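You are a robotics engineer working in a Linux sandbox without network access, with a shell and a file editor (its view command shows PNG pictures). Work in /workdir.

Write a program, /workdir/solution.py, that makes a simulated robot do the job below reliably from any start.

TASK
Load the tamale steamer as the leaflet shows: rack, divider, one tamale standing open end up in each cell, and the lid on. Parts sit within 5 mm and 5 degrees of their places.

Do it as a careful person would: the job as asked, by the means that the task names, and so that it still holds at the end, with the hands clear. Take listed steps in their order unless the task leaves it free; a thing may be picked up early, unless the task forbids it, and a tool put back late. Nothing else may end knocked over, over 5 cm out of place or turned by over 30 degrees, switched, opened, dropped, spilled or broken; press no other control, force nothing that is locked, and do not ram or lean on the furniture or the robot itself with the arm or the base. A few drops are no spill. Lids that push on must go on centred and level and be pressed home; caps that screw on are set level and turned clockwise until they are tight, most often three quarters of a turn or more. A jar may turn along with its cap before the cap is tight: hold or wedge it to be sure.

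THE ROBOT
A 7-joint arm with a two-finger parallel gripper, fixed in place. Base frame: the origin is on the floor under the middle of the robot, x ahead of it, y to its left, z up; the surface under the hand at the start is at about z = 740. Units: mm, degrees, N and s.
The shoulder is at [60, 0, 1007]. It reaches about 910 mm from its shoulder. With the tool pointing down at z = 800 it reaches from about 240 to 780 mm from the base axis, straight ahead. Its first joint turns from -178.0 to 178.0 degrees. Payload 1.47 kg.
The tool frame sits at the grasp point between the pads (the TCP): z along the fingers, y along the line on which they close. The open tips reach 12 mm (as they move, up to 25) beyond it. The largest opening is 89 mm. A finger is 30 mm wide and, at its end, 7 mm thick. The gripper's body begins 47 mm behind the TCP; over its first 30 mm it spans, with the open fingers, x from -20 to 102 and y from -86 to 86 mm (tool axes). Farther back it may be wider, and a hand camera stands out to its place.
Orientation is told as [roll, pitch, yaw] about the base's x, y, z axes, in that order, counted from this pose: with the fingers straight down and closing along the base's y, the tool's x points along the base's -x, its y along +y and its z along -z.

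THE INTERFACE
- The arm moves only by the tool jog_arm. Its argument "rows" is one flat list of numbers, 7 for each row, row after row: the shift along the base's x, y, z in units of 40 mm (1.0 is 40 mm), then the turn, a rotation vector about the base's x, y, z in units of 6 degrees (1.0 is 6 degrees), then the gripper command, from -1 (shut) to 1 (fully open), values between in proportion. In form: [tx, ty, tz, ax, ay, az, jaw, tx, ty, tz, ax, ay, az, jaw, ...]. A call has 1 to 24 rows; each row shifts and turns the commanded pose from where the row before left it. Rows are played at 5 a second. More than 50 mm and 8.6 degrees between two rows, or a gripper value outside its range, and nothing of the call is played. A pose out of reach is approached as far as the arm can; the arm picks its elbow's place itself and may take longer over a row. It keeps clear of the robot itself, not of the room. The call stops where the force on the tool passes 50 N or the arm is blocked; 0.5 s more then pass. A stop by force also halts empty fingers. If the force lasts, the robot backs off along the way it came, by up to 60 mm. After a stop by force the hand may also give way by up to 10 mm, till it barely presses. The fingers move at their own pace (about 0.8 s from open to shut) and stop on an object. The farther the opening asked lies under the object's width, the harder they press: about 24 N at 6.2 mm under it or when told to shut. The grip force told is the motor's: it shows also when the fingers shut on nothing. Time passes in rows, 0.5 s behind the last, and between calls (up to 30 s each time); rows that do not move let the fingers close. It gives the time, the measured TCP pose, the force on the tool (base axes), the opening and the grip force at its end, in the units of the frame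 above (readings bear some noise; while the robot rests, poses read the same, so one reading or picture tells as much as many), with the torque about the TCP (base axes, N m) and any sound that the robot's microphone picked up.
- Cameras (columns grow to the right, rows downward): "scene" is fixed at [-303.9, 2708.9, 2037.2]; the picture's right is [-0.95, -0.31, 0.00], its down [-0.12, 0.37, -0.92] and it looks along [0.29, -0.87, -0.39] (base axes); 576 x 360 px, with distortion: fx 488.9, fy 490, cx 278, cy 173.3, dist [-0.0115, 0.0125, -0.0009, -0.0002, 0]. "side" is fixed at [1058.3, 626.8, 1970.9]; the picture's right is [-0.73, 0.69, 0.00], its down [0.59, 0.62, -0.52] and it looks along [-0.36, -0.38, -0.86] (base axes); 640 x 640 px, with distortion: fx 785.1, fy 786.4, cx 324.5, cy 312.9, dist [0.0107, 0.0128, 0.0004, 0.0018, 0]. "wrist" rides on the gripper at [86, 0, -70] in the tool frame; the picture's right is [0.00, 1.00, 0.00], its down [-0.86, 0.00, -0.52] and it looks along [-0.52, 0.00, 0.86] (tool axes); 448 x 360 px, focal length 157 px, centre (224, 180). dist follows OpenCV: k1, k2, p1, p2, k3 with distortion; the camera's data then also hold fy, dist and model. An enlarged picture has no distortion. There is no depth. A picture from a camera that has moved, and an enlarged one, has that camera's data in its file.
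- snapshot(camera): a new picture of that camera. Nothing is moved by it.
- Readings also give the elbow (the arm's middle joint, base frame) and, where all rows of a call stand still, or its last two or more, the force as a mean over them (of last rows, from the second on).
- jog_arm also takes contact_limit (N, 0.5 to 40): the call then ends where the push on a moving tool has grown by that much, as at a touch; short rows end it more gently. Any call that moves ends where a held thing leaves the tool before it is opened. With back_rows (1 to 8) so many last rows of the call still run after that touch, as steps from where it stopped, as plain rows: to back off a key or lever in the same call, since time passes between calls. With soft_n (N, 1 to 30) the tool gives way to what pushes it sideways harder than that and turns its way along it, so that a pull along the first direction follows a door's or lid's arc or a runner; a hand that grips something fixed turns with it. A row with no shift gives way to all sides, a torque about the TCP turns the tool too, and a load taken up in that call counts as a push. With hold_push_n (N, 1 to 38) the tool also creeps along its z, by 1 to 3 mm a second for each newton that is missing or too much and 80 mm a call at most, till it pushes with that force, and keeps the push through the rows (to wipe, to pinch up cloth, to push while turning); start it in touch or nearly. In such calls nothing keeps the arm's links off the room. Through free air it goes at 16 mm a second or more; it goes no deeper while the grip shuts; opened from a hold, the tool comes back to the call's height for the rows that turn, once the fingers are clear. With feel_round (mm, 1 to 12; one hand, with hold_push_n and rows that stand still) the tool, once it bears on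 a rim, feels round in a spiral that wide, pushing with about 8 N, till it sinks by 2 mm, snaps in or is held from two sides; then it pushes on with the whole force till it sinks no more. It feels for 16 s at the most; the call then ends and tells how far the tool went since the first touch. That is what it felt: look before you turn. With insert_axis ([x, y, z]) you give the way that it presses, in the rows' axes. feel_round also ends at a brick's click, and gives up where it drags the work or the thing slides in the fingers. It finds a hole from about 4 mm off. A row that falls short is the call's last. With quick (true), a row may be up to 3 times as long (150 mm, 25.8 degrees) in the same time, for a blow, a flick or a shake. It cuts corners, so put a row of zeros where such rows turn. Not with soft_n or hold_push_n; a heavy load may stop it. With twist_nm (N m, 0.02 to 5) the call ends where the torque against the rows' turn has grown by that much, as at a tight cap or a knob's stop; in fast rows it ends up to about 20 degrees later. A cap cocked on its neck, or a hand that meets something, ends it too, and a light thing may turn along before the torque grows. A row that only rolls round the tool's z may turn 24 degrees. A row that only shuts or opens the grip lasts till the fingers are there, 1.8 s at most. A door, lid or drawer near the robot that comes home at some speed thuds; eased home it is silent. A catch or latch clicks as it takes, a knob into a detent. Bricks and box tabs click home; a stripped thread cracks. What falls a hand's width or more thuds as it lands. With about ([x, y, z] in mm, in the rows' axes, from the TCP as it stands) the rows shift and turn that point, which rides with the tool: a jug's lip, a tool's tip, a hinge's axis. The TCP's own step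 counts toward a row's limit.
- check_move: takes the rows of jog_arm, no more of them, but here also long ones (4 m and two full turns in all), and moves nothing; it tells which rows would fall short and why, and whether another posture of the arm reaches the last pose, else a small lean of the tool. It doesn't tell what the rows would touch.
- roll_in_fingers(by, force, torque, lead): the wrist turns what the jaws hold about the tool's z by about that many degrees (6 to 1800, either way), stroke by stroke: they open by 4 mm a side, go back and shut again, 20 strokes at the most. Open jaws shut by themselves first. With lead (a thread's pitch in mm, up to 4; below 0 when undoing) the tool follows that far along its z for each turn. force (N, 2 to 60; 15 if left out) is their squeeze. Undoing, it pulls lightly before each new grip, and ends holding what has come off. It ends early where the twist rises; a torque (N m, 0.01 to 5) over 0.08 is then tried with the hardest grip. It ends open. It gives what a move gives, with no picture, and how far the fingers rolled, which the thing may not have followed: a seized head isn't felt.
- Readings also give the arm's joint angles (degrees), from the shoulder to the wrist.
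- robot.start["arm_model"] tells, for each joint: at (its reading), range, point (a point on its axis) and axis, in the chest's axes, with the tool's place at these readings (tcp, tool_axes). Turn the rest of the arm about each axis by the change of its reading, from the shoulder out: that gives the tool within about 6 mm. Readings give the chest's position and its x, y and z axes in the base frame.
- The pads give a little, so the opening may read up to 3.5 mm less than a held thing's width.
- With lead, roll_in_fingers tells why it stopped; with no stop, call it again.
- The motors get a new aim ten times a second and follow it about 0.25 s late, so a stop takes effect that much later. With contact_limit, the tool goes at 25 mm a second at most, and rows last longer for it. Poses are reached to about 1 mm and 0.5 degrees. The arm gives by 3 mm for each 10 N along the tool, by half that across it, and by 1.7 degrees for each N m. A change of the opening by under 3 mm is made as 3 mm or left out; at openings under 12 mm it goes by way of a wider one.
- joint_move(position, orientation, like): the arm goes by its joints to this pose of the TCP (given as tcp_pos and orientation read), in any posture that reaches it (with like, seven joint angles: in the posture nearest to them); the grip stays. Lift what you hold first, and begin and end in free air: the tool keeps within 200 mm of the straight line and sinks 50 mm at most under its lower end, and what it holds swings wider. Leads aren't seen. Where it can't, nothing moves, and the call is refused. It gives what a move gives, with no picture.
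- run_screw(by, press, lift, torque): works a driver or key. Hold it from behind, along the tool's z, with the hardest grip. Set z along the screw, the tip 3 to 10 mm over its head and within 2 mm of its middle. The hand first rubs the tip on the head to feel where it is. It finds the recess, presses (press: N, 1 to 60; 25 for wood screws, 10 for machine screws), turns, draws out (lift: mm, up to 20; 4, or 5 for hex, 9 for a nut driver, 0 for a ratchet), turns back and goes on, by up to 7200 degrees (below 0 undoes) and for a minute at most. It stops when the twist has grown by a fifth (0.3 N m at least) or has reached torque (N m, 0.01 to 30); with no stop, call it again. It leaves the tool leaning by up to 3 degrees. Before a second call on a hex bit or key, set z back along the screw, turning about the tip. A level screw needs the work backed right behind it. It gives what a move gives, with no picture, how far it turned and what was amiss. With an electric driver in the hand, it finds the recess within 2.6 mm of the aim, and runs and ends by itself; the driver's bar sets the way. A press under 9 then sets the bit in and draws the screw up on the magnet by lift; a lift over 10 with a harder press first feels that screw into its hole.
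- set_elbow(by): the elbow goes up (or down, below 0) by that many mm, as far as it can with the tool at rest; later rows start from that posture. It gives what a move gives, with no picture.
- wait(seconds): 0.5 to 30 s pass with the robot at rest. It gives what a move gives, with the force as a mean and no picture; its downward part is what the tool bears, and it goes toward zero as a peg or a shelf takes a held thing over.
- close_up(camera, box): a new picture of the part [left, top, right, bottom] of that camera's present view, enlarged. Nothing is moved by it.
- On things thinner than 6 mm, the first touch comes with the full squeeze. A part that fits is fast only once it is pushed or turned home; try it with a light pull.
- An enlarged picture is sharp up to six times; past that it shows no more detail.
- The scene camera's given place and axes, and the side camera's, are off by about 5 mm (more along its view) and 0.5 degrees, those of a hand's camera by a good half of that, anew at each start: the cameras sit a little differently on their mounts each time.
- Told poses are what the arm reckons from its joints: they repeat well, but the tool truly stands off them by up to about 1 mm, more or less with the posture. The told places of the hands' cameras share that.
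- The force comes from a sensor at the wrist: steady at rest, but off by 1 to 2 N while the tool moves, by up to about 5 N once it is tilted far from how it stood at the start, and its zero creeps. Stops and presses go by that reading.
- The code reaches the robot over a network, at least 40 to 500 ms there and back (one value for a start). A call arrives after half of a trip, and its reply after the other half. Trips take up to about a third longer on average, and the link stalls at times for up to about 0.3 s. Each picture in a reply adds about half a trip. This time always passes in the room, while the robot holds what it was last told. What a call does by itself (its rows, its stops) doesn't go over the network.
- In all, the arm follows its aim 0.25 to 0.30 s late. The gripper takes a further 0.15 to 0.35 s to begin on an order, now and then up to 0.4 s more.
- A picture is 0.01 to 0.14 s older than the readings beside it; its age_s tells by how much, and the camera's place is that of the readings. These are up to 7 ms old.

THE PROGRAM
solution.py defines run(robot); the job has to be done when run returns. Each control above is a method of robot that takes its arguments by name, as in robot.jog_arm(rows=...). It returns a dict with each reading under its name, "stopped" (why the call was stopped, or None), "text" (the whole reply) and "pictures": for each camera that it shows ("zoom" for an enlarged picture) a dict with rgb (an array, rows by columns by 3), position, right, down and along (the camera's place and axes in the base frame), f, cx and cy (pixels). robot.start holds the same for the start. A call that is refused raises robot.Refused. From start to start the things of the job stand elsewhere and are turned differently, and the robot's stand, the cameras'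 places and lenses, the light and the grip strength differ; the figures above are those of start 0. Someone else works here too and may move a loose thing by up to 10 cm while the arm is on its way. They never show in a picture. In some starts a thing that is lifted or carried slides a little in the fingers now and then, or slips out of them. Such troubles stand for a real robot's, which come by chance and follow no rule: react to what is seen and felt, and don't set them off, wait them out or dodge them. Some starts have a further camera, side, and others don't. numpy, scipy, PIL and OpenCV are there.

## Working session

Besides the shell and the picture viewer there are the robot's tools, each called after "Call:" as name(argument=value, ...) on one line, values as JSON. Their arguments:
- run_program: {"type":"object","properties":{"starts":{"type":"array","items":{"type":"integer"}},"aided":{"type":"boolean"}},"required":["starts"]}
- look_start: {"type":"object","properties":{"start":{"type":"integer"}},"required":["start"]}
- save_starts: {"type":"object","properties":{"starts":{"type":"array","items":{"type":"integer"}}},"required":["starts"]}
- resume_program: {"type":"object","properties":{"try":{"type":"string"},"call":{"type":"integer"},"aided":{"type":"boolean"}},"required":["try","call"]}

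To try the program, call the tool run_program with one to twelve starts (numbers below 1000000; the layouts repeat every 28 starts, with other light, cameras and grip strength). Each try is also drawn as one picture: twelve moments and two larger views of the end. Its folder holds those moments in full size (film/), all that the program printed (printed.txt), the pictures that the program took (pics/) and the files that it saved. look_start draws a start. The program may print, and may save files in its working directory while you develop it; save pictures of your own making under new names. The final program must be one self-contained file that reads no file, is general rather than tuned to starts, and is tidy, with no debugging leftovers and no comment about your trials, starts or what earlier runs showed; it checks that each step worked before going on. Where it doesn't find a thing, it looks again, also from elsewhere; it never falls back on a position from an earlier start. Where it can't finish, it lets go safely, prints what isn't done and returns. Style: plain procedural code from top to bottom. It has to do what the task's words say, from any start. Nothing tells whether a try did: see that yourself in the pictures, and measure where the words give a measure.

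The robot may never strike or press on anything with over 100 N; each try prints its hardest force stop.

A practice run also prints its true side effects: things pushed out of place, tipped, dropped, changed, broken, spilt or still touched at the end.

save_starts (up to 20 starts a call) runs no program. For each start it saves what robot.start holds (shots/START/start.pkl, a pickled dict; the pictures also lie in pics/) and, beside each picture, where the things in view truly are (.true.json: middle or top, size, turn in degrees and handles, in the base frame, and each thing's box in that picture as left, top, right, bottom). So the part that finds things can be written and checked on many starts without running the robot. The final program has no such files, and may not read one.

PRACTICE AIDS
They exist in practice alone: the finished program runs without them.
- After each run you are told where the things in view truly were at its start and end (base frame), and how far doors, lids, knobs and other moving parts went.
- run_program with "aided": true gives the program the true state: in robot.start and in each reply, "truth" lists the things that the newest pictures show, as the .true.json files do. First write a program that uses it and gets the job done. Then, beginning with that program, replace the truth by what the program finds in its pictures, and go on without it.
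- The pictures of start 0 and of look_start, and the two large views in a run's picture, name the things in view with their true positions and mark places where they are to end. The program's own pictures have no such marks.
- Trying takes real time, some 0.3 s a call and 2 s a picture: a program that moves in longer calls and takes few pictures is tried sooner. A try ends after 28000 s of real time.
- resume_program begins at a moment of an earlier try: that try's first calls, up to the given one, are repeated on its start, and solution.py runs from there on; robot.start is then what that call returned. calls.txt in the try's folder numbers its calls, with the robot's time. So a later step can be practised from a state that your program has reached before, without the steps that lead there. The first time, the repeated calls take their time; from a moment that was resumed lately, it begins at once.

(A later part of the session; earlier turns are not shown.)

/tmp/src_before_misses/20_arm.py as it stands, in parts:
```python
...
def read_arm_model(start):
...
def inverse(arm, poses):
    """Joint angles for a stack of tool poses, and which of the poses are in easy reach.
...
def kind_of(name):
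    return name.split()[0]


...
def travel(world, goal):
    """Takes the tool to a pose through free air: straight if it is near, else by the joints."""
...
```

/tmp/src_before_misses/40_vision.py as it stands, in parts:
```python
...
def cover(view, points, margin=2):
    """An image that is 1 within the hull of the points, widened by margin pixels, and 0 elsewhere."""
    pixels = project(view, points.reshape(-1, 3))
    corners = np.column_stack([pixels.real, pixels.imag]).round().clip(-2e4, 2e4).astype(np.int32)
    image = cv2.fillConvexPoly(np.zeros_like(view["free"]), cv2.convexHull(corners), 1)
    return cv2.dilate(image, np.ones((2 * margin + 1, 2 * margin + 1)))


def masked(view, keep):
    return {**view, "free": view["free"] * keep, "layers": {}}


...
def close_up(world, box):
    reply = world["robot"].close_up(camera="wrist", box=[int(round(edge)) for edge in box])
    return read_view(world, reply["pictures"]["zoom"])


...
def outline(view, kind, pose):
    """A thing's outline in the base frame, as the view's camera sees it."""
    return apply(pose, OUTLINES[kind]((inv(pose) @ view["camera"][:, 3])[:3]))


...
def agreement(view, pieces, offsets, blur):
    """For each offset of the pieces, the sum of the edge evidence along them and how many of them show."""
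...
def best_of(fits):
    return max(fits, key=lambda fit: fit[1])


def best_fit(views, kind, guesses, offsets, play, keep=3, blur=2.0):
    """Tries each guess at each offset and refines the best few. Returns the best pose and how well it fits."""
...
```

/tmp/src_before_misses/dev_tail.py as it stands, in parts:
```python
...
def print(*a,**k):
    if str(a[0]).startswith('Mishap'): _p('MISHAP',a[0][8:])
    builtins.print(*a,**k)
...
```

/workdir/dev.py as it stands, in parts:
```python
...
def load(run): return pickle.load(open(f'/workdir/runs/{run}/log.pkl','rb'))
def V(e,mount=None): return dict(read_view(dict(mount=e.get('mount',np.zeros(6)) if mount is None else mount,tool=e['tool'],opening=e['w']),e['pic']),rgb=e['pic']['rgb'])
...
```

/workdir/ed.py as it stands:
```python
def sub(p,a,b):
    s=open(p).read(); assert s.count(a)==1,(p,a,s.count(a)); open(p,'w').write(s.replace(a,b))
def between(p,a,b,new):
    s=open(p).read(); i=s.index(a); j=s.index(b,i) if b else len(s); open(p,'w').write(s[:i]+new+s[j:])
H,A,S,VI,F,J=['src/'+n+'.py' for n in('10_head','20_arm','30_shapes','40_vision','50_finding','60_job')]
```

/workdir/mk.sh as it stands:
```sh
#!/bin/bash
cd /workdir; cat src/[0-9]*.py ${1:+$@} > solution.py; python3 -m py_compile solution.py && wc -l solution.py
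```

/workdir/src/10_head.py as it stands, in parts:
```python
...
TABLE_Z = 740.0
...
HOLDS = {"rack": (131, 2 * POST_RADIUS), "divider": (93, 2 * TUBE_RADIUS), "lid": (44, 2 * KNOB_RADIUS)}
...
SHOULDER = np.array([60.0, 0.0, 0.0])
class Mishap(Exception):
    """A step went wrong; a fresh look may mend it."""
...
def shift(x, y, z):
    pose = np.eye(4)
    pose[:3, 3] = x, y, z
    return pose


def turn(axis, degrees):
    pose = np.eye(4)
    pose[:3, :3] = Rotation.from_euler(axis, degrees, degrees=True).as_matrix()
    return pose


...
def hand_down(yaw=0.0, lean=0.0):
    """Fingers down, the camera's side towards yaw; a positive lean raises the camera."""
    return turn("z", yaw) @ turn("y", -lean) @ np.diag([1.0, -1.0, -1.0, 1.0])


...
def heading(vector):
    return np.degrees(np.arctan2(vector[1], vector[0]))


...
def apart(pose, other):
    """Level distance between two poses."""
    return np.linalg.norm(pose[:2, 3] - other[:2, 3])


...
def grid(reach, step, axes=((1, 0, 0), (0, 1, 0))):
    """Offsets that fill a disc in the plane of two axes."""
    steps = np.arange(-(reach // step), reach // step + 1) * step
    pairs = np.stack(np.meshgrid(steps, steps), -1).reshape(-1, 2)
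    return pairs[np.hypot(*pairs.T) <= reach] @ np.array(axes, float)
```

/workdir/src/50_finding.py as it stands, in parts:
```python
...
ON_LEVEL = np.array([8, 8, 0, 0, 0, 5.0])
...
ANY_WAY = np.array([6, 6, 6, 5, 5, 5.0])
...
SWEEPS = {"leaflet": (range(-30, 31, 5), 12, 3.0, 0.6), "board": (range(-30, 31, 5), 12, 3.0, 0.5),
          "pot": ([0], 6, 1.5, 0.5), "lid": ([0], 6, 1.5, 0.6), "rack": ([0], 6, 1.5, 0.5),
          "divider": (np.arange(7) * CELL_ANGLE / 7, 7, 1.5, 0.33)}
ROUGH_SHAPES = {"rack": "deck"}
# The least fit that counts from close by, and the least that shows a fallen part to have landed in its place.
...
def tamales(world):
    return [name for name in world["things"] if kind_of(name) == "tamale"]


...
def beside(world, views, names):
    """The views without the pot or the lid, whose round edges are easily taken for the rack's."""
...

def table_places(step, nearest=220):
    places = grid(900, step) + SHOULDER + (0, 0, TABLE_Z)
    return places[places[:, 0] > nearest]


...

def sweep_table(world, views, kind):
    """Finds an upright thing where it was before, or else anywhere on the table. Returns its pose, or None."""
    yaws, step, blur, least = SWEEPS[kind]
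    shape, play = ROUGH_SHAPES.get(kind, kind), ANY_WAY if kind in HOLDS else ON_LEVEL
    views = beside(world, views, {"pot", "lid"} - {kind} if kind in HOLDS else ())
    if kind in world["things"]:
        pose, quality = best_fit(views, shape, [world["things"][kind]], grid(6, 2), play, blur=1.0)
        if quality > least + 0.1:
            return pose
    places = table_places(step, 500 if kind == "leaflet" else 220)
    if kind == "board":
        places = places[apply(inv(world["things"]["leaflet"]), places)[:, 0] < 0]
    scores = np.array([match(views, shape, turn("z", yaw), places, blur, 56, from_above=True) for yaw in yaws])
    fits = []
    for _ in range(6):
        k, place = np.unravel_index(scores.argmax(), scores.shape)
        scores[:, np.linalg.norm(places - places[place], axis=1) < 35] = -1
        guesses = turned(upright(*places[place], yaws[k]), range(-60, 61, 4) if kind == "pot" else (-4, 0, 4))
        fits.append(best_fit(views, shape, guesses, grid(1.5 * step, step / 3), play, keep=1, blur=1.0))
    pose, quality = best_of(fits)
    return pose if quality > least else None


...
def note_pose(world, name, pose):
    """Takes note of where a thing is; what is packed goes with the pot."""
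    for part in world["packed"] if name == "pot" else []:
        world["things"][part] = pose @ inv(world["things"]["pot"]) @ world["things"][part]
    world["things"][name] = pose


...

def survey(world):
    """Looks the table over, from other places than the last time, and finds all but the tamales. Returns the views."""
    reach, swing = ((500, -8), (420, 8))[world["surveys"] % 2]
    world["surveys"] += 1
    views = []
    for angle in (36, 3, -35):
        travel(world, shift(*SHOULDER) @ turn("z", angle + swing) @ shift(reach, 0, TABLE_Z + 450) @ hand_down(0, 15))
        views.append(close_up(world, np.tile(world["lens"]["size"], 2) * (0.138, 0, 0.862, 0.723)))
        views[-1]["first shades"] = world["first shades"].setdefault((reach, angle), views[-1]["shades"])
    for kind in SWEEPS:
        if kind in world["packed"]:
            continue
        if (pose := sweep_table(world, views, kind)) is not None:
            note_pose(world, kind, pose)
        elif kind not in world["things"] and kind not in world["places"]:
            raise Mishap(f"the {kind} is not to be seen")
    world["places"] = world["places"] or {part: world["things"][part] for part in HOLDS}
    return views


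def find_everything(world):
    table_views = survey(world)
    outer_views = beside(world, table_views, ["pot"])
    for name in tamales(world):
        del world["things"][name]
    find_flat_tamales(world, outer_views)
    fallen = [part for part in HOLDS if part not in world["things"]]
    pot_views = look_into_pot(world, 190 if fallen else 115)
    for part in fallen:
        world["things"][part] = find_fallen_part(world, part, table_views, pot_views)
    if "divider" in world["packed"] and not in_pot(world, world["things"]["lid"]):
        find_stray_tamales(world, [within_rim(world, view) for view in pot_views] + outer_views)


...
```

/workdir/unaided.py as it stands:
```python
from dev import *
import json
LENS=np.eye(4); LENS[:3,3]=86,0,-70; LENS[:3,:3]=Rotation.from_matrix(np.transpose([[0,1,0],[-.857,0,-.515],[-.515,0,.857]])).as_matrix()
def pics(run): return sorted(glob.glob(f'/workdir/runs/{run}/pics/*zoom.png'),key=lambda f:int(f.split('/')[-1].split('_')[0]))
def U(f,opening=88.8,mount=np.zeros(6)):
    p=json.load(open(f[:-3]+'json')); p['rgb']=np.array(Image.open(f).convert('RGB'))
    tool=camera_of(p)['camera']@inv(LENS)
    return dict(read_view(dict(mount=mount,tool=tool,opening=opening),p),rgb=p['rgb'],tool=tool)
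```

View /tmp/a.png

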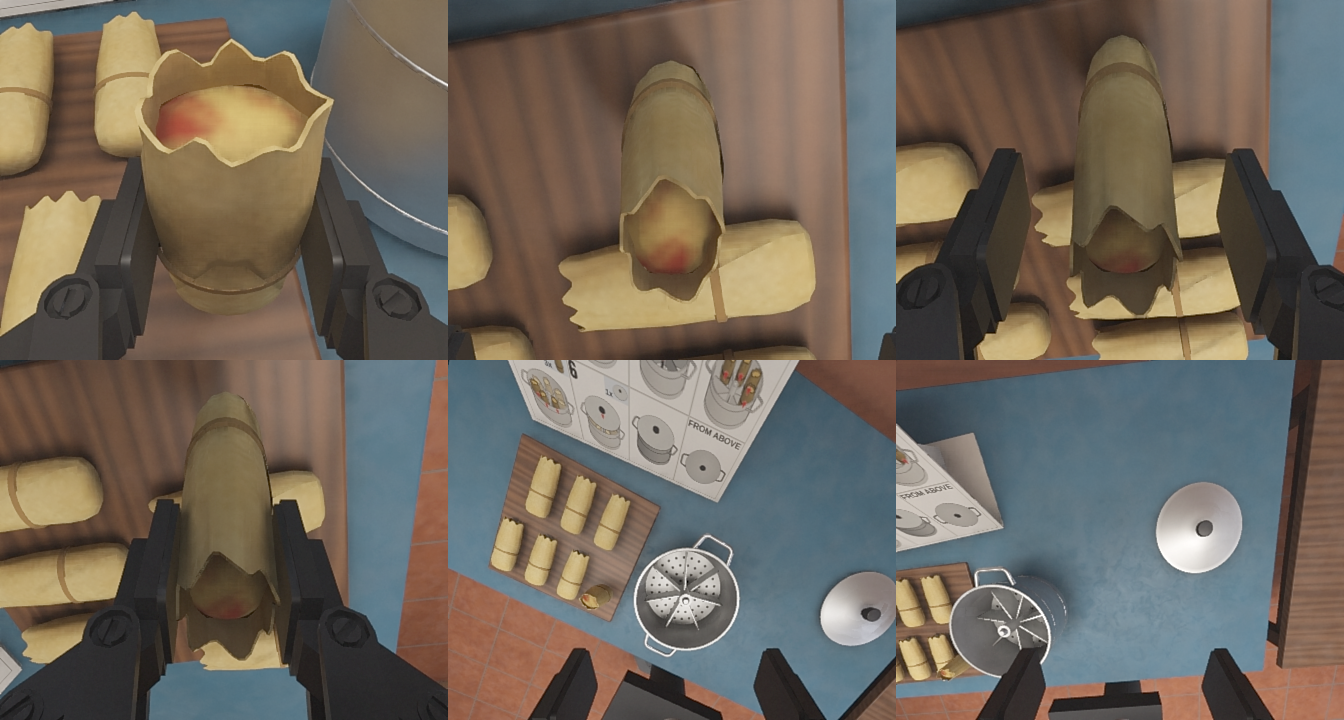

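```bash
cd /workdir && sed -n 130,146p runs/032_start21/calls.txt | tr '\n' ';'; echo; cat > /tmp/e3.py <<'EOF'
exec(open('/workdir/ed.py').read())
between(F,"def sweep_table(world, views, kind):","    places = table_places(step, 500",'''def sweep_table(world, views, kind):
    """Finds an upright thing where it was before, or else anywhere on the table. Returns its pose, or None."""
    yaws, step, blur, least = SWEEPS[kind]
    shape, play = ROUGH_SHAPES.get(kind, kind), ANY_WAY if kind in HOLDS else ON_LEVEL
    views = beside(world, views, {"pot", "lid"} - {kind} if kind in HOLDS else ())
    if kind in world["things"] and world["places"]:
        pose, quality = best_fit(views, shape, [world["things"][kind]], grid(6, 2), play, blur=1.0)
        if quality > least + 0.1:
            return pose
''')
sub(F,"""    return pose if quality > least else None
""","""    return pose if quality > least * (1 if world["mount"].any() else UNCALIBRATED_SHARE) else None
""")
sub(F,"""ROUGH_SHAPES = {""","""# Until the camera is calibrated its views disagree a little, and this share of the least fit is enough.
UNCALIBRATED_SHARE = 0.7
ROUGH_SHAPES = {""")
sub(F,"""    return places[places[:, 0] > nearest]""","""    return places[places[:, 0] > nearest]""")
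sub(F,"""def table_places(step, nearest=220):
    places = grid(900, step) +""","""def table_places(step, nearest=220, farthest=900):
    places = grid(farthest, step) +""")
sub(F,"""    places = table_places(step, 500 if kind == "leaflet" else 220)
""","""    places = table_places(step, 500, 1050) if kind == "leaflet" else table_places(step)
""")
between(F,"def survey(world):","def find_everything(world):",'''def survey(world):
    """Looks the table over, from other places than the last time, and finds all but the tamales. Returns the views.

    The first view looks far ahead and serves only to find the leaflet.
    """
    reach, swing = ((500, -8), (420, 8))[world["surveys"] % 2]
    world["surveys"] += 1
    views = []
    for angle, lean in ((22, 40), (36, 15), (3, 15), (-35, 15)):
        tool = shift(*SHOULDER) @ turn("z", angle + swing) @ shift(reach, 0, TABLE_Z + 450) @ hand_down(0, lean)
        travel(world, tool)
        views.append(close_up(world, np.tile(world["lens"]["size"], 2) * (0.138, 0, 0.862, 0.723)))
        views[-1]["first shades"] = world["first shades"].setdefault((reach, angle), views[-1]["shades"])
    for kind in SWEEPS:
        if kind in world["packed"]:
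            continue
        if (pose := sweep_table(world, views if kind == "leaflet" else views[1:], kind)) is not None:
            note_pose(world, kind, pose)
        elif kind not in world["things"] and kind not in world["places"]:
            raise Mishap(f"the {kind} is not to be seen")
    if world["mount"].any() and not world["places"]:
        world["places"] = {part: world["things"][part] for part in HOLDS}
    return views[1:]


''')
EOF
python3 /tmp/e3.py; cat > /tmp/k1.py <<'EOF'
import sys; sys.path.insert(0,'/workdir')
from dev import *
for s in range(0,14,2):
    st=pickle.load(open(f'/workdir/shots/{s}/start.pkl','rb')); arm=read_arm_model(st); out=[]
    for reach,swing in((500,-8),(420,8)):
        t=shift(*SHOULDER)@turn('z',22+swing)@shift(reach,0,TABLE_Z+450)@hand_down(0,40); j,ok=inverse(arm,[t]); out.append((bool(ok[0]),np.round(j[0]).astype(int).tolist()))
    print(s,np.round(st['chest position']),out)
EOF
python3 /tmp/k1.py
```

```text
130 205.5 s close_up;131 208.2 s jog_arm;132 209.7 s jog_arm;133 211.2 s joint_move;134 212.7 s joint_move;135 214.1 s joint_move;136 215.6 s joint_move;137 217.5 s joint_move;138 218.2 s jog_arm;139 219.3 s joint_move;140 220.8 s joint_move;141 222.1 s joint_move;142 223.5 s joint_move;143 224.9 s joint_move;144 226.3 s joint_move;145 227.5 s joint_move;146 227.7 s close_up;
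0 [   0.   -0. 1007.] [(True, [14, -23, 0, 120, 0, 43, 0]), (True, [30, -39, 0, 131, 0, 47, 0])]
2 [  -0.    0. 1007.] [(True, [14, -23, 0, 120, 0, 43, 0]), (True, [30, -39, 0, 131, 0, 47, 0])]
4 [   0.   -0. 1007.] [(True, [14, -23, 0, 120, 0, 43, 0]), (True, [30, -39, 0, 131, 0, 47, 0])]
6 [  -0.   -0. 1007.] [(True, [14, -23, 0, 120, 0, 43, 0]), (True, [30, -39, 0, 131, 0, 47, 0])]
8 [  -0.    0. 1007.] [(True, [14, -23, 0, 120, 0, 43, 0]), (True, [30, -39, 0, 131, 0, 47, 0])]
10 [  -0.   -0. 1007.] [(True, [14, -23, 0, 120, 0, 43, 0]), (True, [30, -39, 0, 131, 0, 47, 0])]
12 [  -0.    0. 1007.] [(True, [14, -23, 0, 120, 0, 43, 0]), (True, [30, -39, 0, 131, 0, 47, 0])]
```

```bash
cd /workdir && cat > /tmp/p8.py <<'EOF'
import sys; sys.path.insert(0,'/workdir')
from check import *
import dev
_bf=dev.best_fit; OUT=[]
def bf(*a,**k):
    r=_bf(*a,**k); OUT.append(r); return r
if sys.argv[1]=='a':
    dev.best_fit=bf; s=''
    for run in ['032_start%d'%k for k in range(14,24)]+[r.split('/')[-1] for r in sorted(glob.glob('/workdir/runs/020_*'))]:
        views=[U(f) for f in pics(run)[:3]]; W={'things':{},'places':{},'mount':np.zeros(6)}; OUT.clear()
        p=dev.sweep_table(W,views,'pot'); b=best_of(OUT); others=[q for pp,q in OUT if apart(pp,b[0])>30]
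        s+=f' {run[-2:]}:{b[1]:.2f}/{max(others,default=0):.2f}@{heading(b[0][:,0]):.0f}'
    print(s)
else:
    R={}
    for run in sorted(glob.glob('/workdir/runs/020_*'))+sorted(glob.glob('/workdir/runs/023_*')):
        for e in load(run.split('/')[-1]):
            if e['tag'].startswith('inspect_pot') and (e['held'] in HOLDS or e['n']%3==0):
                kind=kind_of(e['held']); view=V(e)
                if kind!='divider': view=masked(view,1-cover(view,outline(view,kind,e['tool']@e['grip']),3))
                for off in((0,0),(6,0),(0,6),(30,20)):
                    pot=shift(*off,0)@e['things']['pot']; sh=[]
                    for reach in (2,12):
                        pose=best_fit([view],'pot',[pot],grid(reach,1),ON_LEVEL*reach/15,blur=1.0)[0]
                        ev,showing=agreement(view,outline(view,'pot',pose),np.zeros((1,3)),0.)[:,0]; sh.append((ev+3)/(showing+5))
                    R.setdefault((kind,off),[]).append((sh[0],sh[0]<max(.3,sh[1]-.15)))
    for k,v in R.items(): v=np.array(v); print(k,len(v),'share',v[:,0].min().round(2),v[:,0].max().round(2),'alarms',int(v[:,1].sum()))
EOF
export OMP_NUM_THREADS=1 OPENBLAS_NUM_THREADS=1; (python3 /tmp/p8.py a > /tmp/o1 2>&1 &  python3 /tmp/p8.py b > /tmp/o2 2>&1; wait); cat /tmp/o1 /tmp/o2
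```

```text
 14:0.73/0.23@8 15:0.78/0.22@5 16:0.71/0.22@-10 17:0.75/0.27@7 18:0.78/0.25@-5 19:0.75/0.18@4 20:0.77/0.25@7 21:0.75/0.27@-0 22:0.60/0.22@8 23:0.71/0.21@4 29:0.75/0.23@-3 30:0.73/0.25@-1 31:0.76/0.26@-4 32:0.76/0.27@5 36:0.78/0.23@-1 37:0.73/0.23@5 38:0.71/0.26@1 39:0.77/0.21@-4
('rack', (0, 0)) 12 share 0.8 0.91 alarms 0
('rack', (6, 0)) 12 share 0.44 0.63 alarms 12
('rack', (0, 6)) 12 share 0.5 0.75 alarms 10
('rack', (30, 20)) 12 share 0.04 0.29 alarms 12
('divider', (0, 0)) 12 share 0.43 0.61 alarms 0
('divider', (6, 0)) 12 share 0.26 0.55 alarms 11
('divider', (0, 6)) 12 share 0.23 0.55 alarms 7
('divider', (30, 20)) 12 share 0.02 0.1 alarms 12
('tamale', (0, 0)) 27 share 0.78 0.92 alarms 0
('tamale', (6, 0)) 27 share 0.46 0.89 alarms 19
('tamale', (0, 6)) 27 share 0.47 0.84 alarms 25
('tamale', (30, 20)) 27 share 0.02 0.25 alarms 27
('lid', (0, 0)) 12 share 0.83 0.92 alarms 0
('lid', (6, 0)) 12 share 0.53 0.69 alarms 12
('lid', (0, 6)) 12 share 0.54 0.82 alarms 9
('lid', (30, 20)) 12 share 0.03 0.11 alarms 12
```

```bash
cd /workdir && ./mk.sh src/dev_tail.py
```

```text
1705 solution.py
```

Call:
run_program(starts=[21,22,19,16,50,47,49], aided=true)

```text
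start 21: the program ran to its end; ended at 1316 s after 851 calls; force stops 0; side effects: none; picture: runs/034_start21/film.png
truly, at the start (base frame, mm): steamer pot middle [483.0, 197.0, 819.0], turned 0.0 degrees; steamer rack middle [378.0, -69.0, 814.0], turned -86.0 degrees; steamer divider middle [729.0, 36.0, 796.0], turned -166.0 degrees; husk tamale middle [384.0, 599.0, 768.0], turned -88.0 degrees; husk tamale middle [386.0, 521.0, 768.0], turned -88.0 degrees; husk tamale middle [388.0, 443.0, 768.0], turned -88.0 degrees; husk tamale middle [391.0, 365.0, 768.0], turned -88.0 degrees; husk tamale middle [533.0, 565.0, 768.0], turned -88.0 degrees; husk tamale middle [535.0, 487.0, 768.0], turned -88.0 degrees; husk tamale middle [538.0, 409.0, 768.0], turned -88.0 degrees; steamer lid middle [644.0, -230.0, 766.0], turned 172.0 degrees
truly, at the end (base frame, mm): steamer pot middle [483.0, 197.0, 819.0], turned 0.0 degrees; steamer lid middle [482.0, 197.0, 916.0], turned -138.0 degrees
Mishap: the tamale slipped out of the fingers.
Mishap: the tamale slipped out of the fingers.
Mishap: the tamale slipped out of the fingers.
Mishap: the tamale is not where it should be.
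Mishap: the tamale slipped out of the fingers.
Mishap: the fingers touched something on their way to the tamale.
Mishap: the fingers touched something on their way to the tamale.
The steamer is loaded.

start 22: the program ran to its end; ended at 1960 s after 1083 calls; force stops 0; side effects: none; picture: runs/034_start22/film.png
truly, at the start (base frame, mm): steamer pot middle [576.0, 92.0, 819.0], turned 7.0 degrees; steamer rack middle [477.0, -151.0, 814.0], turned -90.0 degrees; steamer divider middle [676.0, -138.0, 796.0], turned -90.0 degrees; husk tamale middle [503.0, 510.0, 768.0], turned -92.0 degrees; husk tamale middle [501.0, 432.0, 768.0], turned -92.0 degrees; husk tamale middle [499.0, 354.0, 768.0], turned -92.0 degrees; husk tamale middle [497.0, 276.0, 768.0], turned -92.0 degrees; husk tamale middle [650.0, 467.0, 768.0], turned -92.0 degrees; husk tamale middle [648.0, 389.0, 768.0], turned -92.0 degrees; husk tamale middle [646.0, 311.0, 768.0], turned -92.0 degrees; steamer lid middle [701.0, -383.0, 766.0], turned 9.0 degrees
truly, at the end (base frame, mm): steamer pot middle [576.0, 92.0, 819.0], turned 7.0 degrees; steamer lid middle [575.0, 92.0, 916.0], turned 59.0 degrees
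Mishap: the tamale slipped out of the fingers.
Mishap: the fingers touched something on their way to the tamale.
Mishap: the fingers touched something on their way to the tamale.
Mishap: the fingers touched something on their way to the tamale.
Mishap: the fingers touched something on their way to the tamale.
Mishap: the tamale slipped out of the fingers.
Mishap: the tamale is not in the fingers as it should be.
Mishap: the tamale slipped out of the fingers.
Mishap: the tamale slipped out of the fingers.
Mishap: the lid slipped out of the fingers.
The steamer is loaded.

start 19: the program ran to its end; ended at 857 s after 526 calls; force stops 0; side effects: none; picture: runs/034_start19/film.png
truly, at the start (base frame, mm): steamer pot middle [618.0, 64.0, 819.0], turned 4.0 degrees; steamer rack middle [498.0, -193.0, 814.0], turned -93.0 degrees; steamer divider middle [733.0, -190.0, 796.0], turned -21.0 degrees; husk tamale middle [492.0, 520.0, 768.0], turned -96.0 degrees; husk tamale middle [483.0, 442.0, 768.0], turned -96.0 degrees; husk tamale middle [474.0, 365.0, 768.0], turned -96.0 degrees; husk tamale middle [466.0, 287.0, 768.0], turned -96.0 degrees; husk tamale middle [635.0, 464.0, 768.0], turned -96.0 degrees; husk tamale middle [626.0, 387.0, 768.0], turned -96.0 degrees; husk tamale middle [617.0, 309.0, 768.0], turned -96.0 degrees; steamer lid middle [528.0, -444.0, 766.0], turned -84.0 degrees
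truly, at the end (base frame, mm): steamer pot middle [618.0, 64.0, 819.0], turned 4.0 degrees; steamer lid middle [618.0, 65.0, 916.0], turned -34.0 degrees; steamer leaflet middle [927.0, 242.0, 873.0], turned -97.0 degrees
The steamer is loaded.

start 16: the program ran to its end; ended at 940 s after 626 calls; force stops 0; side effects: none; picture: runs/034_start16/film.png
truly, at the start (base frame, mm): steamer pot middle [542.0, -39.0, 819.0], turned -10.0 degrees; steamer rack middle [472.0, -280.0, 814.0], turned -91.0 degrees; steamer divider middle [694.0, -286.0, 796.0], turned 103.0 degrees; husk tamale middle [493.0, 404.0, 768.0], turned -86.0 degrees; husk tamale middle [499.0, 326.0, 768.0], turned -86.0 degrees; husk tamale middle [504.0, 249.0, 768.0], turned -86.0 degrees; husk tamale middle [510.0, 171.0, 768.0], turned -86.0 degrees; husk tamale middle [644.0, 376.0, 768.0], turned -86.0 degrees; husk tamale middle [649.0, 298.0, 768.0], turned -86.0 degrees; husk tamale middle [655.0, 220.0, 768.0], turned -86.0 degrees; steamer lid middle [675.0, -503.0, 766.0], turned 91.0 degrees; tamale board middle [576.0, 293.0, 746.0], turned -86.0 degrees
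truly, at the end (base frame, mm): steamer pot middle [542.0, -39.0, 819.0], turned -10.0 degrees; steamer lid middle [542.0, -39.0, 916.0], turned 123.0 degrees
The steamer is loaded.

start 50: the program ran to its end; ended at 873 s after 582 calls; force stops 0; side effects: none; picture: runs/034_start50/film.png
truly, at the start (base frame, mm): steamer pot middle [576.0, 92.0, 819.0], turned 7.0 degrees; steamer rack middle [477.0, -151.0, 814.0], turned -90.0 degrees; steamer divider middle [676.0, -138.0, 796.0], turned -90.0 degrees; husk tamale middle [502.0, 510.0, 768.0], turned -91.0 degrees; husk tamale middle [500.0, 432.0, 768.0], turned -91.0 degrees; husk tamale middle [498.0, 354.0, 768.0], turned -91.0 degrees; husk tamale middle [496.0, 276.0, 768.0], turned -91.0 degrees; husk tamale middle [649.0, 467.0, 768.0], turned -91.0 degrees; husk tamale middle [647.0, 389.0, 768.0], turned -91.0 degrees; husk tamale middle [645.0, 311.0, 768.0], turned -91.0 degrees; steamer lid middle [702.0, -383.0, 766.0], turned 9.0 degrees
truly, at the end (base frame, mm): steamer pot middle [574.0, 93.0, 819.0], turned 7.0 degrees; steamer lid middle [575.0, 92.0, 916.0], turned 48.0 degrees
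The steamer is loaded.

start 47: the program ran to its end; ended at 1250 s after 762 calls; force stops 0; side effects: none; picture: runs/034_start47/film.png
truly, at the start (base frame, mm): steamer pot middle [618.0, 64.0, 819.0], turned 4.0 degrees; steamer rack middle [498.0, -193.0, 814.0], turned -93.0 degrees; steamer divider middle [733.0, -190.0, 796.0], turned -21.0 degrees; husk tamale middle [492.0, 520.0, 768.0], turned -96.0 degrees; husk tamale middle [483.0, 442.0, 768.0], turned -96.0 degrees; husk tamale middle [474.0, 365.0, 768.0], turned -96.0 degrees; husk tamale middle [466.0, 287.0, 768.0], turned -96.0 degrees; husk tamale middle [635.0, 464.0, 768.0], turned -96.0 degrees; husk tamale middle [626.0, 387.0, 768.0], turned -96.0 degrees; husk tamale middle [617.0, 309.0, 768.0], turned -96.0 degrees; steamer lid middle [528.0, -444.0, 766.0], turned -84.0 degrees
truly, at the end (base frame, mm): steamer pot middle [618.0, 64.0, 819.0], turned 4.0 degrees; steamer lid middle [618.0, 63.0, 916.0], turned -37.0 degrees; steamer leaflet middle [927.0, 242.0, 873.0], turned -97.0 degrees
Mishap: the tamale slipped out of the fingers.
Mishap: the tamale slipped out of the fingers.
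Mishap: the tamale is not where it should be.
The steamer is loaded.

start 49: the program ran to its end; ended at 943 s after 624 calls; force stops 0; side effects: none; picture: runs/034_start49/film.png
truly, at the start (base frame, mm): steamer pot middle [483.0, 197.0, 819.0], turned 0.0 degrees; steamer rack middle [378.0, -68.0, 814.0], turned -86.0 degrees; steamer divider middle [729.0, 36.0, 796.0], turned -166.0 degrees; husk tamale middle [383.0, 599.0, 768.0], turned -88.0 degrees; husk tamale middle [386.0, 521.0, 768.0], turned -88.0 degrees; husk tamale middle [388.0, 443.0, 768.0], turned -88.0 degrees; husk tamale middle [391.0, 365.0, 768.0], turned -88.0 degrees; husk tamale middle [533.0, 565.0, 768.0], turned -88.0 degrees; husk tamale middle [535.0, 487.0, 768.0], turned -88.0 degrees; husk tamale middle [537.0, 409.0, 768.0], turned -88.0 degrees; steamer lid middle [644.0, -230.0, 766.0], turned 172.0 degrees
truly, at the end (base frame, mm): steamer pot middle [483.0, 197.0, 819.0], turned 0.0 degrees; steamer rack middle [484.0, 198.0, 818.0], turned 0.0 degrees; steamer divider middle [488.0, 200.0, 826.0], turned -154.0 degrees; husk tamale middle [425.0, 171.0, 827.0], turned -153.0 degrees; husk tamale middle [471.0, 261.0, 827.0], turned 102.0 degrees; husk tamale middle [523.0, 245.0, 827.0], turned 52.0 degrees; husk tamale middle [546.0, 197.0, 827.0], turned 0.0 degrees; husk tamale middle [522.0, 146.0, 827.0], turned -52.0 degrees; husk tamale middle [466.0, 136.0, 827.0], turned -103.0 degrees; husk tamale middle [428.0, 227.0, 827.0], turned 154.0 degrees; steamer lid middle [483.0, 198.0, 916.0], turned -142.0 degrees
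Mishap: the divider is not where it should be.
Mishap: the divider slipped out of the fingers.
The steamer is loaded.
```

```bash
cd /workdir && ./mk.sh && for r in runs/034_*; do echo "$(basename $r) $(grep '^TRUE' $r/trace.txt | tail -9 | sed 's/TRUE //; s/tamale [0-9]* //; s/, 0.0\]/]/; s/, /,/g' | tr '\n' ' ') $(grep '^mount' $r/trace.txt | cut -c1-48)"; done; echo; grep -h 'travel<.*stopped\|REFUSED' runs/034_*/trace.txt | cut -c1-260; echo; for r in 16 50 19; do echo $r; grep 'CARRY\|MISHAP' runs/034_start$r/trace.txt | sed 's/CARRY //; s/tamale //; s/, /,/g; s/ pads.*//; s/tilt //g' | tr '\n' ';'; echo; done
```

```text
1620 solution.py
034_start16 rack [1.0,1.0] divider [0.7,0.7] [0.6,-0.3] [1.2,0.1] [2.1,0.6] [1.3,1.0] [2.7,0.4] [1.5,0.9] [1.4,1.3]  mount [ 0.19 -2.23  1.44  0.15  0.08 -0.11] whit
034_start19 rack [1.4] divider [1.9] [1.6,0.3] [0.9,0.1] [0.7,0.6] [1.0,0.0] [0.3,0.4] [1.7,-0.1] [2.7,-0.3]  mount [ 1.2   1.23  0.05 -0.09  0.17 -0.11] whit
034_start21 rack [1.0,1.0] divider [1.6,0.7] [0.8,-0.7] [2.3,0.1] [2.3,-0.4] [2.0,0.0] [2.2,-0.6] [0.9,-0.1] [1.4,-0.3]  mount [-1.6  -0.75 -4.95  0.12 -0.13  0.09] whit
034_start22 rack [1.4] divider [0.9,0.6] [1.5,0.7] [0.8,0.1] [0.7,-0.4] [0.5,0.0] [0.7,0.4] [0.8,-0.1] [2.7,0.3]  mount [-4.95  2.49 -7.01 -0.12 -0.23 -0.22] whit
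034_start47 rack [1.0] divider [0.7] [0.5,0.3] [0.9,0.1] [1.8,-0.4] [1.5,0.0] [2.3,-0.6] [2.0,0.9] [1.4,0.7]  mount [-1.75  0.3  -3.66 -0.02  0.06 -0.19] whit
034_start49 rack [1.4] divider [1.5,0.3] [1.8,1.3] [2.8,-0.9] [2.0,0.6] [1.0,0.0] [1.3,-0.6] [3.1,-0.1] [3.5,-0.3]  mount [-1.55  0.37 -6.18 -0.07  0.1  -0.19] whit
034_start50 rack [1.4] divider [0.9,0.6] [2.5,-0.3] [2.0,-0.9] [0.7,-0.4] [1.0,0.0] [1.9,-0.6] [1.5,-0.1] [2.7,-0.7]  mount [ 2.96 -1.51  1.31  0.07  0.17  0.03] whit


16
rack [-70,-241,-1] 0 -> [0,0,4] 0;divider [152,-244,-1] 0 -> [0,0,30] 0;7 [-30,209,28] 90 -> [-36,206,69] 0;7 [-35,207,69] 0 -> [63,-10,87] 0;5 [-36,287,28] 90 -> [-39,246,69] 0;5 [-38,246,69] 0 -> [47,43,87] 0;1 [-41,364,29] 90 -> [-45,326,69] 0;1 [-44,325,69] 0 -> [-4,64,87] 0;3 [-46,442,28] 90 -> [-53,446,69] 0;3 [-52,445,69] 0 -> [-52,37,87] 0;2 [115,258,28] 90 -> [-42,286,69] 0;2 [-41,286,69] 0 -> [-61,-18,87] 0;6 [109,336,28] 90 -> [-13,449,69] 0;6 [-12,448,69] 0 -> [-24,-59,87] 0;4 [103,414,28] 90 -> [-22,288,30] 90;8 [-20,289,28] 90 -> [-42,289,69] 0;8 [-40,289,69] 0 -> [31,-56,87] 0;17 [-1,66,87] 0 -> [-3,64,87] 0;25 [-51,40,87] 0 -> [-52,37,87] 0;lid [134,-463,1] 0 -> [0,0,150] 0;
50
rack [-98,-243,-1] 0 -> [0,0,4] 0;divider [102,-234,0] 0 -> [0,0,30] 0;7 [-77,183,28] 90 -> [-44,181,69] 0;7 [-43,182,69] 0 -> [64,8,87] 0;1 [-75,261,28] 90 -> [-82,222,69] 0;1 [-81,222,69] 0 -> [34,54,87] 0;5 [-73,339,28] 90 -> [-80,302,69] 0;5 [-80,302,69] 0 -> [-22,60,87] 0;3 [-71,418,29] 90 -> [-77,422,69] 0;3 [-76,422,69] 0 -> [-61,21,87] 0;6 [72,219,29] 90 -> [-81,262,69] 0;6 [-80,261,69] 0 -> [-54,-34,87] 0;4 [72,297,29] 90 -> [-93,202,30] 90;9 [-91,202,28] 90 -> [-83,223,69] 0;9 [-82,223,69] 0 -> [-7,-64,87] 0;8 [75,374,29] 90 -> [-93,203,30] 90;15 [-92,202,28] 90 -> [-83,222,69] 0;15 [-81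,222,69] 0 -> [46,-45,87] 0;lid [127,-476,1] 0 -> [0,0,150] 0;
19
rack [-120,-257,-1] 0 -> [0,0,4] 0;divider [119,-256,-1] 0 -> [0,0,30] 0;5 [-150,222,28] 90 -> [-155,224,69] 0;5 [-154,225,69] 0 -> [64,5,87] 0;2 [-142,299,28] 90 -> [-151,263,69] 0;2 [-149,263,69] 0 -> [36,53,87] 0;6 [-133,377,28] 90 -> [-142,343,69] 0;6 [-140,342,69] 0 -> [-19,61,87] 0;7 [1,244,28] 90 -> [-151,263,69] 0;7 [-150,264,69] 0 -> [-60,23,87] 0;3 [-124,454,28] 90 -> [-128,462,69] 0;3 [-128,463,69] 0 -> [-55,-32,87] 0;4 [9,322,29] 90 -> [-137,383,69] 0;4 [-137,383,69] 0 -> [-9,-63,87] 0;1 [18,400,29] 90 -> [-133,241,30] 90;8 [-132,241,28] 90 -> [-151,264,69] 0;8 [-149,264,69] 0 -> [43,-47,87] 0;lid [-90,-509,1] 0 -> [0,0,150] 0;
```

```bash
cd /workdir && python3 - <<'EOF'
from dev import *
last=None
for e in load('034_start50'):
    p=[t['centre'] for t in e['truth'] or [] if t['name'].endswith('pot')]
    if p and p[0]!=last: print(e['n'],e['tag'][:40],p[0]); last=p[0]
EOF
for r in 22 21; do echo == $r; grep -B12 'MISHAP the fingers touched' runs/034_start$r/trace.txt | grep 'CARRY\|take_hold.*stopped\|set_opening<pick\|fit inspect' | sed 's/ q \[.*//; s/tamale //' | cut -c1-150 | head -14;  grep 'CARRY\|MISHAP\|SHOVE' runs/034_start$r/trace.txt | sed 's/CARRY //; s/tamale //g; s/, /,/g; s/tilt //g; s/MISHAP the //; s/ on their way.*//' | grep -A1 -B2 'touched\|slipped' | grep -v '^--' | tr '\n' ';' | cut -c1-1500; echo; done
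cp solution.py /tmp/final.py; printf 'def run(robot):\n    print(robot.start["stopped"]); print(robot.start["text"][:900])\n' > solution.py
```

```text
7 survey<calibrate<persist [576.0, 92.0, 819.0]
581 inspect<carry<carry [574.0, 93.0, 819.0]
== 22
    fit inspect q 0.53 [568.5, 245.2, 809.0] err [0.5, 0.2, 0.0] yaw 0.3 tilt 0.0/0 0.1s
CARRY 14 [-7, 153, 69] tilt 0 -> [64, 8, 87] tilt 0 pads 31 lean 0 w 33
190 349.1 set_opening<pick_up<carry [568.4, 245.3, 934.3] [0.1, -0.2, 168.4] F [0.3, -0.1, 0.3] w 39.3 0.0 cmd 38.5
191 353.4 jog<take_hold<pick_up [568.4, 245.9, 859.6] [0.2, -0.2, 168.4] F [-0.3, 0.5, 0.9] w 38.9 0.1 cmd 38.5
192 354.9 set_opening<pick_up<carry [568.6, 245.8, 859.8] [0.1, -0.2, 168.4] F [0.1, 0.3, 0.4] w 39.3 0.1 cmd 38.5
    fit inspect q 0.53 [568.2, 245.1, 809.0] err [0.2, 0.1, 0.0] yaw -0.1 tilt 0.0/0 0.1s
CARRY 21 [-7, 153, 69] tilt 0 -> [64, 8, 87] tilt 0 pads 31 lean 0 w 33
240 450.2 set_opening<pick_up<carry [567.6, 245.1, 933.8] [0.1, -0.1, 168.1] F [0.4, -0.1, 0.1] w 38.9 0.1 cmd 38.5
241 454.4 jog<take_hold<pick_up [568.0, 245.8, 859.3] [0.2, -0.1, 168.1] F [-0.2, 0.6, 0.8] w 38.9 0.0 cmd 38.5
242 456.1 set_opening<pick_up<carry [568.1, 245.6, 859.5] [0.1, -0.1, 168.1] F [-0.1, 0.3, 0.5] w 38.9 0.0 cmd 38.5
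    fit inspect q 0.52 [568.7, 245.3, 809.0] err [0.7, 0.3, 0.0] yaw 0.1 tilt 0.0/0 0.1s
CARRY 28 [-6, 153, 69] tilt 0 -> [64, 8, 87] tilt 0 pads 31 lean 0 w 33
289 548.4 set_opening<pick_up<carry [569.1, 245.7, 933.9] [-0.1, 0.2, -11.9] F [0.4, -0.4, 0.0] w 39.3 0.1 cmd 38.5
290 552.8 jog<take_hold<pick_up [568.7, 245.9, 859.5] [-0.3, 0.2, -11.9] F [0.3, -0.5, -0.1] w 38.9 0.1 cmd 38.5
7 [-77,184,28] 90 -> [-43,180,69] 0 pads 3 lean 70 w 47;7 [-42,180,69] 0 -> [64,8,87] 0 pads 31 lean 0 w 33;slipped out of the fingers.;14 [-7,153,69] 0 -> [64,8,87] 0 pads 31 lean 0 w 33;fingers touched something;21 [-7,153,69] 0 -> [64,8,87] 0 pads 31 lean 0 w 33;fingers touched something;28 [-6,153,69] 0 -> [64,8,87] 0 pads 31 lean 0 w 33;fingers touched something;35 [-6,153,69] 0 -> [64,8,87] 0 pads 31 lean 0 w 33;fingers touched something;42 [-7,154,69] 0 -> [63,8,87] 0 pads 31 lean 20 w 33;40 [-81,221,69] 0 -> [33,55,87] 0 pads 31 lean 0 w 33;36 [-73,341,28] 90 -> [-80,301,69] 0 pads 3 lean 70 w 47;slipped out of the fingers.;44 [-80,342,28] 90 -> [-80,301,69] 0 pads 3 lean 70 w 47;is not in the fingers as it should be.;52 [11,196,28] 90 -> [-82,221,69] 0 pads 3 lean 75 w 47;slipped out of the fingers.;58 [-151,313,28] 90 -> [-120,302,69] 0 pads 3 lean 70 w 47;65 [-82,220,69] 0 -> [-7,-64,87] 0 pads 31 lean 0 w 33;64 [75,375,29] 90 -> [-93,201,30] 90 pads 3 lean 110 w 47;slipped out of the fingers.;71 [47,327,29] 90 -> [-92,201,30] 90 pads 3 lean 90 w 47;78 [-82,220,69] 0 -> [46,-45,87] 0 pads 31 lean 0 w 33;lid [126,-476,1] 0 -> [0,0,150] 0 pads 44 lean 10 w 33.6;lid slipped out of the fingers.;lid [70,-292,1] 0 -> [0,0,150] 0 pads 42 lean 0 w 33.6;

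== 21
    fit inspect q 0.62 [433.1, 378.0, 767.8] err [1.1, -1.0, -0.2] yaw -0.4 tilt 90.0/90 0.1s
CARRY 43 [-50, 181, 28] tilt 90 -> [-97, 207, 69] tilt 0 pads 3 lean 70 w 47
693 1085.8 set_opening<pick_up<carry [463.4, 360.3, 856.9] [0.0, -20.3, 149.4] F [0.2, 0.4, 0.0] w 77.2 0.0 cmd 77.0
694 1087.2 jog<take_hold<pick_up [461.0, 362.0, 850.2] [0.1, -20.2, 149.3] F [-0.9, 1.5, 0.2] w 77.2 0.0 cmd 77.0
695 1088.5 set_opening<pick_up<carry [461.2, 361.9, 850.5] [0.1, -20.2, 149.3] F [-0.6, 1.5, 0.1] w 77.2 0.1 cmd 77.0
    fit inspect q 0.63 [433.2, 378.1, 767.7] err [1.2, -0.9, -0.3] yaw -0.4 tilt 90.0/90 0.1s
CARRY 50 [-50, 181, 28] tilt 90 -> [-97, 205, 69] tilt 0 pads 3 lean 70 w 47
730 1137.9 set_opening<pick_up<carry [463.6, 359.9, 856.3] [0.0, -20.1, 149.3] F [0.0, 0.3, -0.3] w 77.5 0.0 cmd 77.0
731 1139.4 jog<take_hold<pick_up [460.9, 363.2, 847.5] [0.3, -19.9, 149.1] F [-1.1, 1.9, 0.7] w 77.5 0.1 cmd 77.0
732 1140.7 set_opening<pick_up<carry [461.0, 363.0, 847.9] [0.2, -19.9, 149.1] F [-0.5, 3.1, 0.2] w 77.2 0.0 cmd 77.0
6 [-98,246,69] 0 -> [-57,29,87] 0 pads 31 lean 0 w 33;5 [-98,402,28] 90 -> [-103,406,69] 0 pads 3 lean 85 w 47;slipped out of the fingers.;8 [-103,402,28] 90 -> [-102,405,69] 0 pads 3 lean 85 w 47;10 [54,289,28] 90 -> [-100,325,69] 0 pads 3 lean 85 w 47;10 [-102,327,69] 0 -> [-15,-62,87] 0 pads 31 lean 0 w 33;slipped out of the fingers.;16 [79,211,28] 90 -> [-98,246,69] 0 pads 3 lean 75 w 47;15 [49,368,28] 90 -> [-76,187,30] 90 pads 3 lean 100 w 47;22 [-75,187,28] 90 -> [-96,205,69] 0 pads 3 lean 70 w 47;slipped out of the fingers.;29 [-90,193,27] 91 -> [-97,207,69] 0 pads 3 lean 70 w 46;is not where it should be.;36 [-44,176,28] 90 -> [-96,166,69] 0 pads 3 lean 75 w 47;slipped out of the fingers.;43 [-50,181,28] 90 -> [-97,207,69] 0 pads 3 lean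 70 w 47;fingers touched something;50 [-50,181,28] 90 -> [-97,205,69] 0 pads 3 lean 70 w 47;fingers touched something;57 [-50,182,28] 90 -> [-97,207,69] 0 pads 3 lean 85 w 47;
```

Call:
resume_program(try="032_start21", call=137, aided=true)

```text
start 21: the program ran to its end; ended at 218 s after 0 calls; force stops 0; side effects: steamer tamale is still touched; picture: runs/035_start21/film.png
truly, at the start (base frame, mm): steamer pot middle [483.0, 197.0, 819.0], turned 0.0 degrees; steamer rack middle [378.0, -69.0, 814.0], turned -86.0 degrees; steamer divider middle [729.0, 36.0, 796.0], turned -166.0 degrees; husk tamale middle [384.0, 599.0, 768.0], turned -88.0 degrees; husk tamale middle [386.0, 521.0, 768.0], turned -88.0 degrees; husk tamale middle [388.0, 443.0, 768.0], turned -88.0 degrees; husk tamale middle [391.0, 365.0, 768.0], turned -88.0 degrees; husk tamale middle [533.0, 565.0, 768.0], turned -88.0 degrees; husk tamale middle [535.0, 487.0, 768.0], turned -88.0 degrees; husk tamale middle [538.0, 409.0, 768.0], turned -88.0 degrees; steamer lid middle [644.0, -230.0, 766.0], turned 172.0 degrees
truly, at the end (base frame, mm): steamer pot middle [483.0, 197.0, 819.0], turned 0.0 degrees; steamer rack middle [482.0, 198.0, 818.0], turned -1.0 degrees; steamer divider middle [487.0, 200.0, 826.0], turned -155.0 degrees; husk tamale middle [384.0, 599.0, 768.0], turned -88.0 degrees; husk tamale middle [386.0, 521.0, 768.0], turned -88.0 degrees; husk tamale middle [388.0, 443.0, 768.0], turned -88.0 degrees; husk tamale middle [545.0, 196.0, 969.0], turned -1.0 degrees; husk tamale middle [533.0, 565.0, 768.0], turned -88.0 degrees; husk tamale middle [535.0, 487.0, 768.0], turned -88.0 degrees; husk tamale middle [538.0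, 409.0, 768.0], turned -88.0 degrees; steamer lid middle [644.0, -230.0, 766.0], turned 172.0 degrees; steamer leaflet middle [763.0, 441.0, 873.0], turned -84.0 degrees; tamale board middle [462.0, 484.0, 746.0], turned -88.0 degrees
the held thing left the tool; the commanded pose is now the measured one
time_s: 217.5
tcp_pos: [545.6, 195.9, 1018.8]
orientation: [0.0, 0.0, 178.9]
wrist_force: [-0.3, 0.2, -1.6]
moment: [-0.03, -0.04, 0.01]
grip_width: 30.0
finger_force: 5.0
joint angles: [21.0, 8.9, 1.1, 97.6, -0.2, 73.6, 23.2]
elbow: [150.1, 36.1, 1287.9]
chest position: [-0.1, -0.1, 1007.1]
chest axes: [[1.0, 0.0, 0.0], [0.0, 1.0, 0.0], [0.0, 0.0, 1.0]]
stopped: the held thing left the tool; the commanded pose is now the measured one
```

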